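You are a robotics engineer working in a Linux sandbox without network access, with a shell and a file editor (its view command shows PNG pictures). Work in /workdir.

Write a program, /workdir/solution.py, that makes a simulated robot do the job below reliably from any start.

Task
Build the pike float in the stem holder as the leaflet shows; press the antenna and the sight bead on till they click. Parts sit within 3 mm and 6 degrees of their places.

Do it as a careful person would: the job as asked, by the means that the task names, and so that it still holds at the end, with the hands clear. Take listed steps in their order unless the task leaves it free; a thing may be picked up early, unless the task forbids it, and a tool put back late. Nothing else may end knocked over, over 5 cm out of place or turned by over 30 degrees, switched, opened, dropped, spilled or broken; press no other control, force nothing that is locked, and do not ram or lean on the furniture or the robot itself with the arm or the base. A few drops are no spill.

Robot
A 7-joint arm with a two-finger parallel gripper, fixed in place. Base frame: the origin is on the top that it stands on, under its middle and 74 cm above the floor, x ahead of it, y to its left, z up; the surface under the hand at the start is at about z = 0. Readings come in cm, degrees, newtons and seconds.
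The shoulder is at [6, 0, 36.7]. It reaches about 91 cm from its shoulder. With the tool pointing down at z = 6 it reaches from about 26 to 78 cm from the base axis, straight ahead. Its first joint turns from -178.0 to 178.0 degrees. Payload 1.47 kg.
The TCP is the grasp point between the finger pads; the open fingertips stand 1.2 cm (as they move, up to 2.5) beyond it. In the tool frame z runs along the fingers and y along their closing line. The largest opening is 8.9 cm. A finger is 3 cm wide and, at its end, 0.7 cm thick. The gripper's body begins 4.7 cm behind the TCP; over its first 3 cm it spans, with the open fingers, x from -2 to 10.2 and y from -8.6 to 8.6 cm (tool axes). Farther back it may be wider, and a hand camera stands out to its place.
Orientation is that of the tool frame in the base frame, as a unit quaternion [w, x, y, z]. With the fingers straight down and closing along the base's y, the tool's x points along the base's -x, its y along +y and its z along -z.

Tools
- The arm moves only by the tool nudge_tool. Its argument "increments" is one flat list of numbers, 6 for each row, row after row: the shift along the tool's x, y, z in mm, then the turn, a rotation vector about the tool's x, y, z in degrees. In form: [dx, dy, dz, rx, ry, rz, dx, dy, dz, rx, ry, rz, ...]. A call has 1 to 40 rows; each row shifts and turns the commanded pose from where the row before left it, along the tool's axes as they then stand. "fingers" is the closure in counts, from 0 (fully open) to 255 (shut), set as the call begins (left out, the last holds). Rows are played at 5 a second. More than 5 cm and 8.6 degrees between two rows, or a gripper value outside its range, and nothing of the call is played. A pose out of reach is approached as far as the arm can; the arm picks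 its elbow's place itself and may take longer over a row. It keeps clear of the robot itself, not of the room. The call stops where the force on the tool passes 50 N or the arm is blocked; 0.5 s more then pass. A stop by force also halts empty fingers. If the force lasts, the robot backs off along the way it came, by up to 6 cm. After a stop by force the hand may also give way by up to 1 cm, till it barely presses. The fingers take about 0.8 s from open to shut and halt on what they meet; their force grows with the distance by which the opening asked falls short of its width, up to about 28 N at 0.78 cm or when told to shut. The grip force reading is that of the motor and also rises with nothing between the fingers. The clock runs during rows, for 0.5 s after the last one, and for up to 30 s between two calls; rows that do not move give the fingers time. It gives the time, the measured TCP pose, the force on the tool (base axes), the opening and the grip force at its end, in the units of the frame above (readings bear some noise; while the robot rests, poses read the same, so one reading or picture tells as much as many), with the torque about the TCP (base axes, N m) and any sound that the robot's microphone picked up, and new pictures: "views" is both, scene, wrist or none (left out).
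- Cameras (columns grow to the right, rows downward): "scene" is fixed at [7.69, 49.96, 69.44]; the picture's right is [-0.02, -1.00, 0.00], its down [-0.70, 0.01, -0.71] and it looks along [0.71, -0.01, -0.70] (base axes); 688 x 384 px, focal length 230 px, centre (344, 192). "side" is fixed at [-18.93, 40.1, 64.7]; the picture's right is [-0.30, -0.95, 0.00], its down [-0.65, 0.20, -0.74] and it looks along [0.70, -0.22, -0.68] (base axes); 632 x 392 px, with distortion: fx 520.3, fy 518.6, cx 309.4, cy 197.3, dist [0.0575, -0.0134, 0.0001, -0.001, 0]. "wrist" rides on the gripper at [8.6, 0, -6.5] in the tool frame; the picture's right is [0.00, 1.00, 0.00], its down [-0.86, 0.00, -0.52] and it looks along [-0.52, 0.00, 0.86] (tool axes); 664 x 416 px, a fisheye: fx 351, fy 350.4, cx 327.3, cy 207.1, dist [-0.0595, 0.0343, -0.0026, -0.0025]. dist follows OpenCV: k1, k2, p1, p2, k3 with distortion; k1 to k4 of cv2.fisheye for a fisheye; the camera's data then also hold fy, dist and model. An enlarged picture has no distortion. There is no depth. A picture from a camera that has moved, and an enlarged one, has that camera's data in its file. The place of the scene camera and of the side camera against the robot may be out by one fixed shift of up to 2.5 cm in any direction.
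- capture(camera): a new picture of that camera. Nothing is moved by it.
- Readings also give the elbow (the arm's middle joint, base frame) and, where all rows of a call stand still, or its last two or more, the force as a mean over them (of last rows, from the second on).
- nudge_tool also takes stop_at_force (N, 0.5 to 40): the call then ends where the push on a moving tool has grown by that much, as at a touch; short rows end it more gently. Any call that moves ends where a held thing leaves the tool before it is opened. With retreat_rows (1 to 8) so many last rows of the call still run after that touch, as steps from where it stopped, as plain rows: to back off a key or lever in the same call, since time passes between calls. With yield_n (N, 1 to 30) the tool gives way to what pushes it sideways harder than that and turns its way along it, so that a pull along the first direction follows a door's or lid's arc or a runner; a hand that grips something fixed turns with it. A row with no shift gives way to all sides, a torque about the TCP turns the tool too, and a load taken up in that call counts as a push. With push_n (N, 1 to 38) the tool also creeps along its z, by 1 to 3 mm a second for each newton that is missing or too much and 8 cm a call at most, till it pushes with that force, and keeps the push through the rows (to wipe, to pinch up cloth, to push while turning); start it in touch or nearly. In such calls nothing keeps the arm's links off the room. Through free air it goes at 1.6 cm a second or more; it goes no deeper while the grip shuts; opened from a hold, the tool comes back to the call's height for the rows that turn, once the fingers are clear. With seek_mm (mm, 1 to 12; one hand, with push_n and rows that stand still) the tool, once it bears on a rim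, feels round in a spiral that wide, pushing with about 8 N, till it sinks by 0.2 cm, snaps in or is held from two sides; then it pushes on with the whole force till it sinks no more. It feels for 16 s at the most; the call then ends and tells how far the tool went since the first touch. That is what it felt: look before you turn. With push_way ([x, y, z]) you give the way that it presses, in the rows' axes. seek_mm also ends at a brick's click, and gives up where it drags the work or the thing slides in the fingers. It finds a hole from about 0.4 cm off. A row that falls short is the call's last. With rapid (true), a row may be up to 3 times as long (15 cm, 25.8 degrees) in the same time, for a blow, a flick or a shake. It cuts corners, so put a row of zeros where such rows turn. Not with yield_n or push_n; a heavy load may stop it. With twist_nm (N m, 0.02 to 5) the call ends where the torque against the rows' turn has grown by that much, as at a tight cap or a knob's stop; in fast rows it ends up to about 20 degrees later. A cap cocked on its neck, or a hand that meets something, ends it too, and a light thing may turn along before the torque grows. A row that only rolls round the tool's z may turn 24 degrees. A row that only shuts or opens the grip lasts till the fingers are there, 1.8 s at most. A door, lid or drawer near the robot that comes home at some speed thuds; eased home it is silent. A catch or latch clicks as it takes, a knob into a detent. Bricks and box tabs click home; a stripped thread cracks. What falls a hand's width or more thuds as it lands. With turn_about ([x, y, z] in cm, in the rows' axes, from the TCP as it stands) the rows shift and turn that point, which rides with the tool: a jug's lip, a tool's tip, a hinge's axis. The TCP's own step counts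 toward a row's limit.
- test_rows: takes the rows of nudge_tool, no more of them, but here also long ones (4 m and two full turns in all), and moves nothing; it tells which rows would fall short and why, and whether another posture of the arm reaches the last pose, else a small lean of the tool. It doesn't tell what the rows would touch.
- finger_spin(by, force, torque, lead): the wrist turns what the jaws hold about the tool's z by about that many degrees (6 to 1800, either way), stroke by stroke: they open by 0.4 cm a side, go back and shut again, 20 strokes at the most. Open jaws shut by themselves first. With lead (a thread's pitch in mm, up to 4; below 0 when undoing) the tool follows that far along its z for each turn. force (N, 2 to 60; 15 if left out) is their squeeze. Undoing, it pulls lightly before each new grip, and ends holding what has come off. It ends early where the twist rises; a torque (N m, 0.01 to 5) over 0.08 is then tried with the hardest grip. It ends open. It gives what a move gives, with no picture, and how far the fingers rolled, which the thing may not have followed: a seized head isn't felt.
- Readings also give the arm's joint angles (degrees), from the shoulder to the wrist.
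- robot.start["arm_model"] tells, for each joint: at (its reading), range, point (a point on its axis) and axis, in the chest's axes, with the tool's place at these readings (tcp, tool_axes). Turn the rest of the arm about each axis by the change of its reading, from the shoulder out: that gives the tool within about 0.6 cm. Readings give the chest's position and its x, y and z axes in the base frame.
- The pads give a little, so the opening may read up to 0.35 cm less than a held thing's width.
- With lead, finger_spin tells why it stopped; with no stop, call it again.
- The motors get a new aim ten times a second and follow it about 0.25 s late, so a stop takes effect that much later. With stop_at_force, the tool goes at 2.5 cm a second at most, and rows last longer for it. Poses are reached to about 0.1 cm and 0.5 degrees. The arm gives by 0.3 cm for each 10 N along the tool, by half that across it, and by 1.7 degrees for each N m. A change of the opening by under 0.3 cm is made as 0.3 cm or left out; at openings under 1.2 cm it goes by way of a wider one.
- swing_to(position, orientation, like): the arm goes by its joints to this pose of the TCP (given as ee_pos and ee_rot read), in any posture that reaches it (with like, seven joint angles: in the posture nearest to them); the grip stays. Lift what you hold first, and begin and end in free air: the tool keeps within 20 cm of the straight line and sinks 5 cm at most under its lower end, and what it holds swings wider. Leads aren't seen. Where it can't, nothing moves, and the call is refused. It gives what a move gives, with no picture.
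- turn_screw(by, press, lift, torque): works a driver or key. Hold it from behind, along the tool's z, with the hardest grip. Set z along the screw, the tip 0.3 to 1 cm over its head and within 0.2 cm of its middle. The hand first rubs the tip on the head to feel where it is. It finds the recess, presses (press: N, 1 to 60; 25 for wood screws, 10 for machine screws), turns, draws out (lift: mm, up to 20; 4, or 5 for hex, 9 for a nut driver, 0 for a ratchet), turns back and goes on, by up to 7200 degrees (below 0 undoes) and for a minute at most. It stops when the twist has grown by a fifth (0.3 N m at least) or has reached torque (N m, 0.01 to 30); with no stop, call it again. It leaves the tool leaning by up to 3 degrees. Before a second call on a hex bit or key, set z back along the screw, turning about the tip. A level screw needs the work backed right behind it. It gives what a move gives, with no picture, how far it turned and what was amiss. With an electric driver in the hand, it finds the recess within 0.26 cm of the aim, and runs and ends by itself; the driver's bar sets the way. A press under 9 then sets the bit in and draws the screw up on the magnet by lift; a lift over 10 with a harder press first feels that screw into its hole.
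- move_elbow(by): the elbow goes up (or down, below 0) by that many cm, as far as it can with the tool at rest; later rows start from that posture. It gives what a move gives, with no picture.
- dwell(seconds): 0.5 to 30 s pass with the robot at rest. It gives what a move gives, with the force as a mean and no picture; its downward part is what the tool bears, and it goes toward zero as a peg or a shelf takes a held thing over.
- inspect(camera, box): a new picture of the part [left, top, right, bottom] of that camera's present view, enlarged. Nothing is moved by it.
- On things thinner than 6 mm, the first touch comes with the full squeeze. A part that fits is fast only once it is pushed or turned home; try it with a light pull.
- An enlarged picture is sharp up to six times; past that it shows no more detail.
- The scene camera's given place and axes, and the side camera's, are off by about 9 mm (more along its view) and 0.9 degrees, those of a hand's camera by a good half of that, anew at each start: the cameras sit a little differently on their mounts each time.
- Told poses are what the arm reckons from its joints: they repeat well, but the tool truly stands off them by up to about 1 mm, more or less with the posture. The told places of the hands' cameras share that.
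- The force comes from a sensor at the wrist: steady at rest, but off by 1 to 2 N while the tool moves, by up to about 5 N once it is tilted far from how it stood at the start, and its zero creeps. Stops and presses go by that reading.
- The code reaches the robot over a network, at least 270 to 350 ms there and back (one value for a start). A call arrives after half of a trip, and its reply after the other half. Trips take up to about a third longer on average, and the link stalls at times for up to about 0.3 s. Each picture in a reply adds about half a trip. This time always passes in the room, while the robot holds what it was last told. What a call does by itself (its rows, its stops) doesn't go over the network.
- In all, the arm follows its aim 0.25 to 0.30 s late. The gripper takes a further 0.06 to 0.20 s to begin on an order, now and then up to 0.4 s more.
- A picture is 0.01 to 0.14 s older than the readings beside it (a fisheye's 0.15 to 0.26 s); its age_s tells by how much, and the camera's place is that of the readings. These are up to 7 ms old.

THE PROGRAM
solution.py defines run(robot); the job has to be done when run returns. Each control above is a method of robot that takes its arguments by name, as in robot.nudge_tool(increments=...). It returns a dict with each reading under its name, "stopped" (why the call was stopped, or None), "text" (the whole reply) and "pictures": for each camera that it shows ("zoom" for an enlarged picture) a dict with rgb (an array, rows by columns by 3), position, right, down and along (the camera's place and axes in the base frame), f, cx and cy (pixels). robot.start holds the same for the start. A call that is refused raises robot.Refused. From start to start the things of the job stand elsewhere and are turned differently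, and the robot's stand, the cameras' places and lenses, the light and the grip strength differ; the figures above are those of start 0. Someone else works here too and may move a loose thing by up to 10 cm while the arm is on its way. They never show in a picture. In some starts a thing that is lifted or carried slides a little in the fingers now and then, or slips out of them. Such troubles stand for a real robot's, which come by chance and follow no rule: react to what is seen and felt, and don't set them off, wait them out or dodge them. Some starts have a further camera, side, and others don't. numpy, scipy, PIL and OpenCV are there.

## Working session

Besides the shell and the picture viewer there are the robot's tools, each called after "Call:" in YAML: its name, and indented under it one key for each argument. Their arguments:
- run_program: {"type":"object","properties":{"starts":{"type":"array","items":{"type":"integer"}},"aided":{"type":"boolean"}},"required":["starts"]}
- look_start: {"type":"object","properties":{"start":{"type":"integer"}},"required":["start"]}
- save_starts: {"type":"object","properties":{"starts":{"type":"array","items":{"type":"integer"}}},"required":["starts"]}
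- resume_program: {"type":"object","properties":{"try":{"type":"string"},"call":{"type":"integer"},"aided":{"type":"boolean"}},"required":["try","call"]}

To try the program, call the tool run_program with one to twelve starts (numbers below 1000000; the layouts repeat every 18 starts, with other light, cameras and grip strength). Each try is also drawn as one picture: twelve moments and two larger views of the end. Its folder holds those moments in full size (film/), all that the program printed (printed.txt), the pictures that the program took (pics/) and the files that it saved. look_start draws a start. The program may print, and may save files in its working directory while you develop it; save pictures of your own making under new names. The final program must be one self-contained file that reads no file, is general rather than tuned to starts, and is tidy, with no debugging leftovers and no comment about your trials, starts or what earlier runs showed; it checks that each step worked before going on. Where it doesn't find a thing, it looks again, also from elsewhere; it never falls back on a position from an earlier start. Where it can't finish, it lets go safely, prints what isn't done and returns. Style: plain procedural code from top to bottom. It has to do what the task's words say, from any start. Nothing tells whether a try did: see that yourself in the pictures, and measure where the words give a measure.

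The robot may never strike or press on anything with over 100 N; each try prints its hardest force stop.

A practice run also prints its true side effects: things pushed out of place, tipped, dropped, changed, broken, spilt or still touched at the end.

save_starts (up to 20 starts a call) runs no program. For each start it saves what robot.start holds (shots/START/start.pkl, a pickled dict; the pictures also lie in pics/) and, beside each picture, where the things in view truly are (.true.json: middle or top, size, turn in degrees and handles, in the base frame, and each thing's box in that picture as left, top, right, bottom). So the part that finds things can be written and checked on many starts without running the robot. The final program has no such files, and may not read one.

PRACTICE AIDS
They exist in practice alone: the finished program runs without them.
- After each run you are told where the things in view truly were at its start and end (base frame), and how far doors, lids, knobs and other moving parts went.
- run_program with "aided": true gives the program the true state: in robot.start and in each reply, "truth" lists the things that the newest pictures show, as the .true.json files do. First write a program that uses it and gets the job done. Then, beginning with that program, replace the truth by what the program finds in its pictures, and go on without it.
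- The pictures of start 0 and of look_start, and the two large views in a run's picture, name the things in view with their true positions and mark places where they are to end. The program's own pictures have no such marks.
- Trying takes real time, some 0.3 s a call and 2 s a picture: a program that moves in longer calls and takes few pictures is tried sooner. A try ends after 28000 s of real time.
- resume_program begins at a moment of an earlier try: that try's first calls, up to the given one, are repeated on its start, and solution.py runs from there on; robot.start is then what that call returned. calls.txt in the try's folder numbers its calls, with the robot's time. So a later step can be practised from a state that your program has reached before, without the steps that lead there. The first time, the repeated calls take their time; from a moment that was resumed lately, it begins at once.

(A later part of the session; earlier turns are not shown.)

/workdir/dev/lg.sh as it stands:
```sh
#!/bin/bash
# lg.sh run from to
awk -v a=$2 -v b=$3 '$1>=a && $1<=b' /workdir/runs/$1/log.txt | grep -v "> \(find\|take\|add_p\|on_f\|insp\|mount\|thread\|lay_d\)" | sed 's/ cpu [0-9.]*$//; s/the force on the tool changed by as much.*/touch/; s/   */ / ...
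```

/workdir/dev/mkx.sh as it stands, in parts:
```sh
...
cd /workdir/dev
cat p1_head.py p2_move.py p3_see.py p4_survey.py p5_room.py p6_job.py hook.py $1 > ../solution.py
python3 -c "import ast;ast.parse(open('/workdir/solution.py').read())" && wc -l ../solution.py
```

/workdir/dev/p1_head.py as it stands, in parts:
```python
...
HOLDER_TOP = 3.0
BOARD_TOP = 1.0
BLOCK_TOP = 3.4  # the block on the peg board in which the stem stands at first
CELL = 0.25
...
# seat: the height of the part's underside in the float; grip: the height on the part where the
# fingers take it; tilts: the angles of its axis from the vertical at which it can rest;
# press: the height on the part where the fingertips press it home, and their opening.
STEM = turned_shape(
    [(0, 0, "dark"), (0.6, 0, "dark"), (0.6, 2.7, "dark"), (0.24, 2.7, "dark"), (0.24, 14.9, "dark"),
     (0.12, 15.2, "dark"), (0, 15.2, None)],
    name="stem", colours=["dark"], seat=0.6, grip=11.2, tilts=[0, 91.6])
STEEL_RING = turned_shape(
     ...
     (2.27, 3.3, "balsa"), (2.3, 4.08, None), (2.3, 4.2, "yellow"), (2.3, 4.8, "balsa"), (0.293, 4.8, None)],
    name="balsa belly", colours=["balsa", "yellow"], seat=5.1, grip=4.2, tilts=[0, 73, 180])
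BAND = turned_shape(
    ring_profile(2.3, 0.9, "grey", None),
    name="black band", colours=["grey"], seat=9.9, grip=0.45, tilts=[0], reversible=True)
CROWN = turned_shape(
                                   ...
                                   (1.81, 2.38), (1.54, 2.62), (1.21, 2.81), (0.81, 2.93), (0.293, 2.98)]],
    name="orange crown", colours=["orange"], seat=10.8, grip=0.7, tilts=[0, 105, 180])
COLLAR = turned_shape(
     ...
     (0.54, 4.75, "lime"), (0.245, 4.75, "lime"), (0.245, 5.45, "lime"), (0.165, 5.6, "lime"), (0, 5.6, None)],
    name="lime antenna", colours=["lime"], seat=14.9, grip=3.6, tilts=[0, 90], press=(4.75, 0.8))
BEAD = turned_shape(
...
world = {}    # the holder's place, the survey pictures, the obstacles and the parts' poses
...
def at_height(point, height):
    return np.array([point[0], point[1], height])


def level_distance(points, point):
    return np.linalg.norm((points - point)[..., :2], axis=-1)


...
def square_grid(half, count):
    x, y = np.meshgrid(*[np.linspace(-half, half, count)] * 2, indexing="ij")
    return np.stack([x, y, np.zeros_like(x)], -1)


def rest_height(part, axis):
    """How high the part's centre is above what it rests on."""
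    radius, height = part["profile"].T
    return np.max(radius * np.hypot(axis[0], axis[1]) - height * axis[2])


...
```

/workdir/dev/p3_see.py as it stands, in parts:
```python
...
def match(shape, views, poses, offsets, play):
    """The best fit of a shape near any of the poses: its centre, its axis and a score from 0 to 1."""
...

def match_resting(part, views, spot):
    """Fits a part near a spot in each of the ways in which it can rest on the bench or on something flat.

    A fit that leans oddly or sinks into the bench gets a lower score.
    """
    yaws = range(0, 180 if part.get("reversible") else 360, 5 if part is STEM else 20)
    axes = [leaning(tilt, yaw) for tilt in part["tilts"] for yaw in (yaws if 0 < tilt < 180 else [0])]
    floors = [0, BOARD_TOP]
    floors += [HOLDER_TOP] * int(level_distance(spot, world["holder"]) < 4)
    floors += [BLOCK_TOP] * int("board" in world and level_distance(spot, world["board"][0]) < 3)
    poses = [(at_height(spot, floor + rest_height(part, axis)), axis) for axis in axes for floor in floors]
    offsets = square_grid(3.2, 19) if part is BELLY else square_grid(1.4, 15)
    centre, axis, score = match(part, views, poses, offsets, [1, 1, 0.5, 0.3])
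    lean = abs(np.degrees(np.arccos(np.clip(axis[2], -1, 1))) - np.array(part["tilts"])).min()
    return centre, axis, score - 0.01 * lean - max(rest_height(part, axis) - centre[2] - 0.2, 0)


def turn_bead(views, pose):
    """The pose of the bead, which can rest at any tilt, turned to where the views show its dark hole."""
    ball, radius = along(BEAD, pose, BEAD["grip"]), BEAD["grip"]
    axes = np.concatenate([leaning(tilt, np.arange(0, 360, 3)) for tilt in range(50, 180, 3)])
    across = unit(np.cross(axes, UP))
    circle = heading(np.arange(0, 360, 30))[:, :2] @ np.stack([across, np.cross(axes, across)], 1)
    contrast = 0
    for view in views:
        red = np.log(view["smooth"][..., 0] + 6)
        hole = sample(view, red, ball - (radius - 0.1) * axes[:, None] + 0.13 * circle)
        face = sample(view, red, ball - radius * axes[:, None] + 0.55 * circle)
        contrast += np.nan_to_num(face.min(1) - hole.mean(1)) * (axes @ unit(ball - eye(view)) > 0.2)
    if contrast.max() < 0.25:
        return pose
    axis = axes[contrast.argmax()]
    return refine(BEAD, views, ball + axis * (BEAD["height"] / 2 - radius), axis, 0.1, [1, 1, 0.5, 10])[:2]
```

View /workdir/dev/a.png

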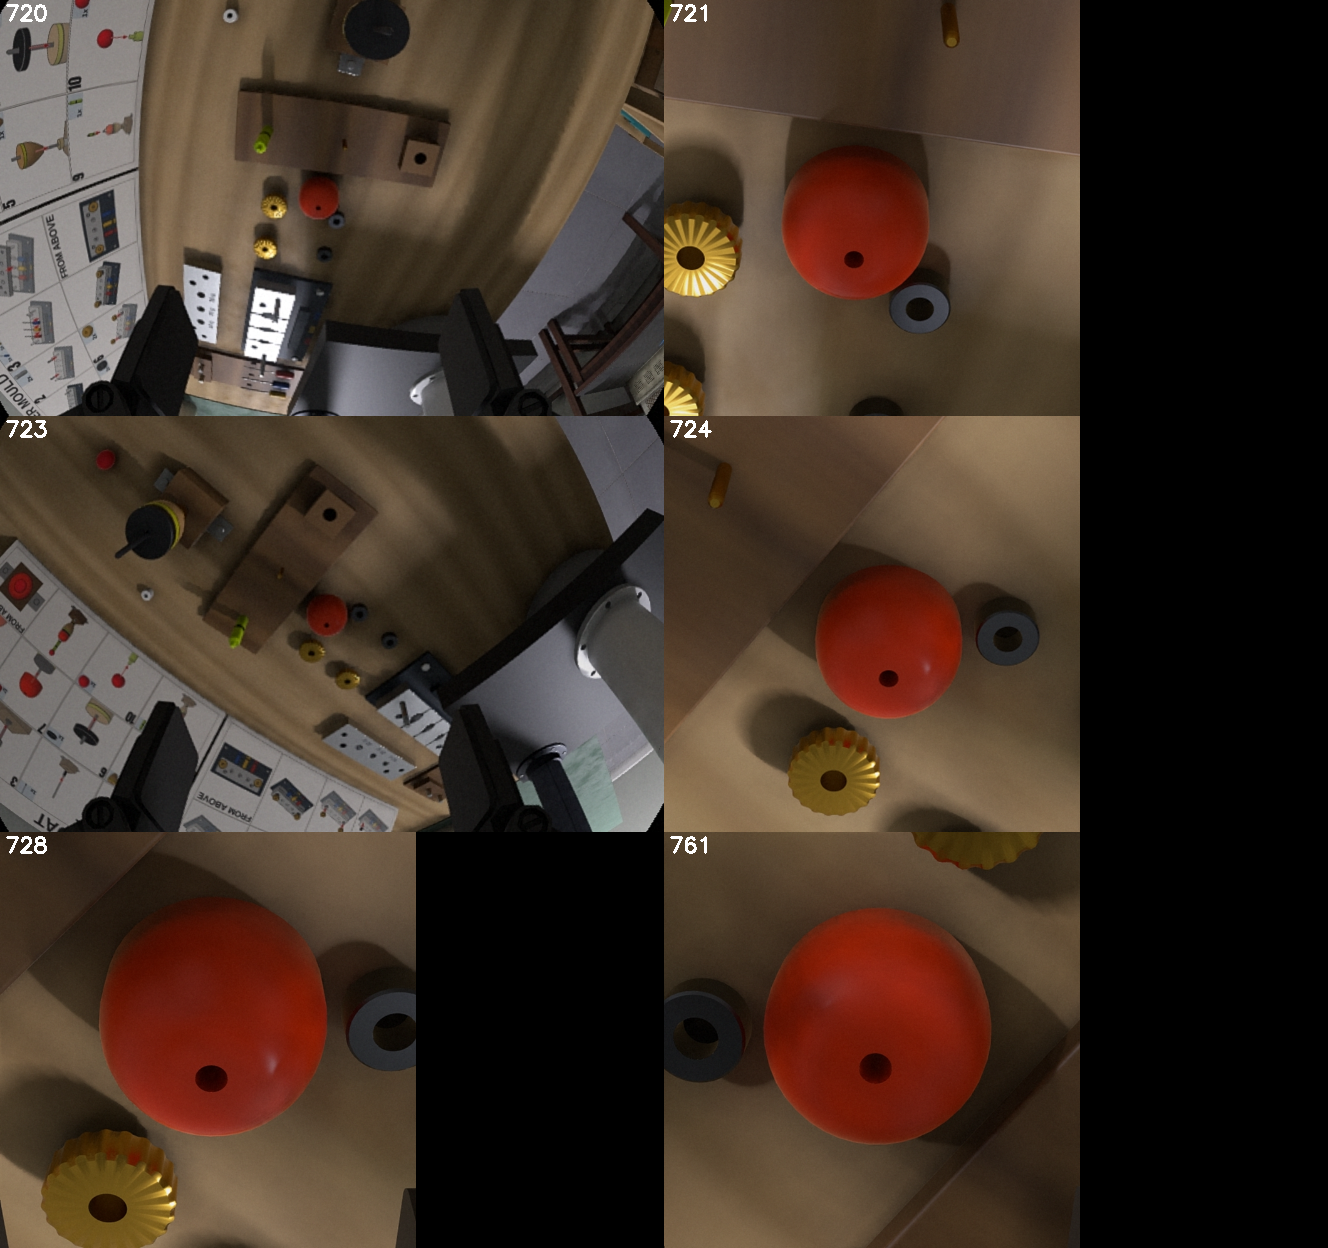

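```bash
cd /workdir/dev; mkdir -p bak3; cp p?_*.py bak3/; python3 - <<'E'
import re
def sub(f,a,b):
    s=open(f).read(); assert s.count(a)==1,(f,a,s.count(a)); open(f,'w').write(s.replace(a,b))
sub('p1_head.py','BLOCK_TOP = 3.4','BLOCK_TOP = 2.6')
sub('p1_head.py','''# fingers take it; tilts: the angles of its axis from the vertical at which it can rest;
# press:''','''# fingers take it; tilts: the angles of its axis from the vertical at which it can rest on
# something flat; propped: the same when it leans on something;
# press:''')
sub('p1_head.py','grip=11.2, tilts=[0, 91.6])','grip=11.2, tilts=[0, 91.6], propped=[75, 83, 91.6, 99, 107])')
sub('p1_head.py','tilts=[0, 73, 180])','tilts=[0, 73, 180], propped=[55, 92, 160])')
sub('p1_head.py','grip=0.45, tilts=[0], reversible=True)','grip=0.45, tilts=[0, 90], propped=[18, 40, 65], reversible=True)')
sub('p1_head.py','tilts=[0, 105, 180])','tilts=[0, 105, 180], propped=[18, 130, 155])')
sub('p1_head.py','tilts=[0, 90], press=(4.75, 0.8))','tilts=[0, 90], propped=[70, 110], press=(4.75, 0.8))')
s=open('p3_see.py').read()
a=s.index('def match_resting'); b=s.index('def turn_bead')
s=s[:a]+'''def match_tilted(part, views, spot, tilts, floors, shifts=(0,)):
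    """Fits a part near a spot at each tilt, on each floor and at each shift along its own axis.

    A fit that leans oddly or sinks into the bench gets a lower score.
    """
    poses = []
    for tilt in tilts:
        yaws = range(0, 180 if part.get("reversible") and tilt == 90 else 360, 5 if part is STEM else 20)
        for axis in (leaning(tilt, yaw) for yaw in (yaws if 0 < tilt < 180 else [0])):
            poses += [(at_height(spot + shift * axis, floor + rest_height(part, axis)), axis)
                      for floor in floors for shift in shifts]
    offsets = square_grid(3.2, 19) if part["radius"] > 2 else square_grid(1.4, 15)
    centre, axis, score = match(part, views, poses, offsets, [1, 1, 0.5, 0.3])
    lean = abs(np.degrees(np.arccos(np.clip(axis[2], -1, 1))) - np.array(tilts)).min()
    return centre, axis, score - 0.01 * lean - max(rest_height(part, axis) - centre[2] - 0.2, 0)


def match_resting(part, views, spot):
    """Fits a part near a spot, resting on something flat or, failing that, leaning on something."""
    floors = [0, BOARD_TOP]
    floors += [HOLDER_TOP] * int(level_distance(spot, world["holder"]) < 4)
    floors += [BLOCK_TOP] * int("board" in world and level_distance(spot, world["board"][0]) < 3)
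    fit = match_tilted(part, views, spot, part["tilts"], floors)
    if "propped" in part and (fit[1][2] < 0.9 or fit[2] < 0.4 if part is STEM else 0.2 < fit[2] < 0.65):
        *pose, score = match_tilted(part, views, spot, part["propped"], [0], (-3, 0, 3) if part is STEM else (0,))
        if score - 0.1 > fit[2]:
            return *pose, score - 0.1
    return fit


'''+s[b:]
open('p3_see.py','w').write(s)
E
cat data.py | head -30; dev=1; ./lg.sh 022_start6 130 330 200 | grep -v " - " | grep -E "stem" | head -40
```

```text
import pickle,glob,re,numpy as np,cv2,json
def surveys():
    out={}
    for f in glob.glob('/workdir/runs/009_start*/survey.pkl')+glob.glob('/workdir/runs/010_start*/survey.pkl'):
        out[int(re.search(r'start(\d+)',f).group(1))]=f
    return dict(sorted(out.items()))
def load(s): return pickle.load(open(surveys()[s],'rb'))
def sheet(imgs,cols,name,scale=1.):
    h=max(i.shape[0] for i in imgs); w=max(i.shape[1] for i in imgs)
    rows=(len(imgs)+cols-1)//cols
    S=np.zeros((rows*h,cols*w,3),np.uint8)
    for k,i in enumerate(imgs):
        if i.ndim==2: i=np.repeat(i[...,None],3,2)
        S[k//cols*h:k//cols*h+i.shape[0],k%cols*w:k%cols*w+i.shape[1]]=np.clip(i,0,255)
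    if scale!=1: S=cv2.resize(S,None,fx=scale,fy=scale,interpolation=cv2.INTER_AREA if scale<1 else cv2.INTER_CUBIC)
    cv2.imwrite(name,S[...,::-1])
 130 259.9 < match stem ([36.29 20.39 8.76], [-0. 0. 1.], 0.65) TRUE [36.9, 20.9, 10.2] tilt 0
 131 263.0 < plan_mount stem R(yaw -152 pitch 0.0) TRUE [36.9, 20.9, 14.2] tilt 0
 138 275.8 < match stem ([41.69 23.69 15.2 ], [-0. 0.01 1. ], 0.66) TRUE [42.4, 24.0, 16.6] tilt 0
 138 275.8 < match stem ([41.64 23.64 14.66], [0.04 0.02 1. ], 0.73) TRUE [42.4, 24.0, 16.6] tilt 0
 154 302.8 < match stem ([46.45 21.92 8.02], [ 0. -0. 1.], 0.10) TRUE [40.3, 18.3, 2.2] tilt 106
 154 302.8 > survey_again stem 2
 170 329.5 < match stem ([25.24 18.24 7.76], [-0. 0. 1.], 0.10) TRUE [40.3, 18.3, 2.2] tilt 106
 170 329.5 spots stem ([26.61 19.07], [36.36 20.82], [35.86 16.57], [30.11 19.32], [23.36 18.57], [39.86 19.07]) ([25.24 18.24 7.76], [-0. 0. 1.]) TRUE [40.3, 18.3, 2.2] tilt 106
 176 356.1 < match stem ([26.92 18.41 0.98], [-1. -0.01 -0.03], 0.09) TRUE [40.3, 18.3, 2.2] tilt 106
 182 363.8 < match stem ([37.82 19.39 0.37], [-0.94 -0.34 -0.03], 0.06) TRUE [40.3, 18.3, 2.2] tilt 106
 188 371.1 < match stem ([37.09 17.04 0.14], [-0.82 -0.57 -0.01], 0.16) TRUE [40.3, 18.3, 2.2] tilt 106
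 195 379.4 < match stem ([30.35 17.91 0.41], [ 1. -0.03 -0. ], 0.09) TRUE [40.3, 18.3, 2.2] tilt 106
 204 390.5 < match stem ([24.8 17.94 7.49], [0. 0. 1.], 0.07) TRUE [40.3, 18.3, 2.2] tilt 106
 210 404.6 < match stem ([41.08 19.06 1.48], [-0.86 -0.5 -0.09], 0.31) TRUE [40.3, 18.3, 2.2] tilt 106
 216 416.3 < match stem ([45.88 21.35 8.1 ], [ 0.01 -0.01 1. ], 0.06) TRUE [40.3, 18.3, 2.2] tilt 106
 216 416.3 > survey_again stem 3
 232 446.8 < match stem ([24.53 18.41 1.5 ], [1. 0.01 0.03], 0.13) TRUE [40.3, 18.3, 2.2] tilt 106
 232 446.8 spots stem ([23.61 19.07], [26.11 19.32], [28.61 20.07], [30.86 20.32], [38.36 17.57]) ([24.53 18.41 1.5 ], [1. 0.01 0.03]) TRUE [40.3, 18.3, 2.2] tilt 106
 238 475.8 < match stem ([25.01 19.23 7.57], [-0. 0. 1.], 0.06) TRUE [40.3, 18.3, 2.2] tilt 106
 244 482.4 < match stem ([26.65 18.32 0.44], [-1. 0.03 0.02], 0.08) TRUE [40.3, 18.3, 2.2] tilt 106
 250 489.0 < match stem ([29.67 18.59 0.71], [1. 0. 0.04], 0.08) TRUE [40.3, 18.3, 2.2] tilt 106
 256 495.8 < match stem ([29.63 18.84 0.45], [ 1. -0.02 0.04], 0.05) TRUE [40.3, 18.3, 2.2] tilt 106
 262 503.2 < match stem ([40.01 18.22 1.71], [-0.9 -0.43 -0.1 ], 0.27) TRUE [40.3, 18.3, 2.2] tilt 106
 268 511.3 < match stem ([45.56 20.85 8.19], [-0. 0. 1.], 0.06) TRUE [40.3, 18.3, 2.2] tilt 106
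 268 511.3 > survey_again stem 4
 288 543.0 < match stem ([36.52 20.65 7.69], [ 0. -0. 1.], 0.19) TRUE [40.3, 18.3, 2.2] tilt 106
 288 543.0 spots stem ([36.11 20.57], [26.36 19.07], [23.61 17.32], [35.61 16.57], [39.61 19.07], [42.11 21.82]) ([36.52 20.65 7.69], [ 0. -0. 1.]) TRUE [40.3, 18.3, 2.2] tilt 106
 294 574.6 < match stem ([37.62 18.98 3.82], [ 0.97 0.23 -0.09], 0.12) TRUE [40.3, 18.3, 2.2] tilt 106
 300 582.4 < match stem ([26.74 18.3 0.6 ], [-1. 0. -0.01], 0.09) TRUE [40.3, 18.3, 2.2] tilt 106
 307 590.2 < match stem ([24.96 18.53 7.5 ], [ 0. -0. 1.], 0.06) TRUE [40.3, 18.3, 2.2] tilt 106
 316 602.9 < match stem ([36.76 16.56 0.79], [-0.87 -0.5 0.03], 0.14) TRUE [40.3, 18.3, 2.2] tilt 106
 322 609.8 < match stem ([40.48 18.79 1.68], [-0.85 -0.51 -0.14], 0.43) TRUE [40.3, 18.3, 2.2] tilt 106
 328 616.9 < match stem ([42.26 20.35 0.68], [-0.83 -0.55 -0.04], 0.27) TRUE [40.3, 18.3, 2.2] tilt 106
```

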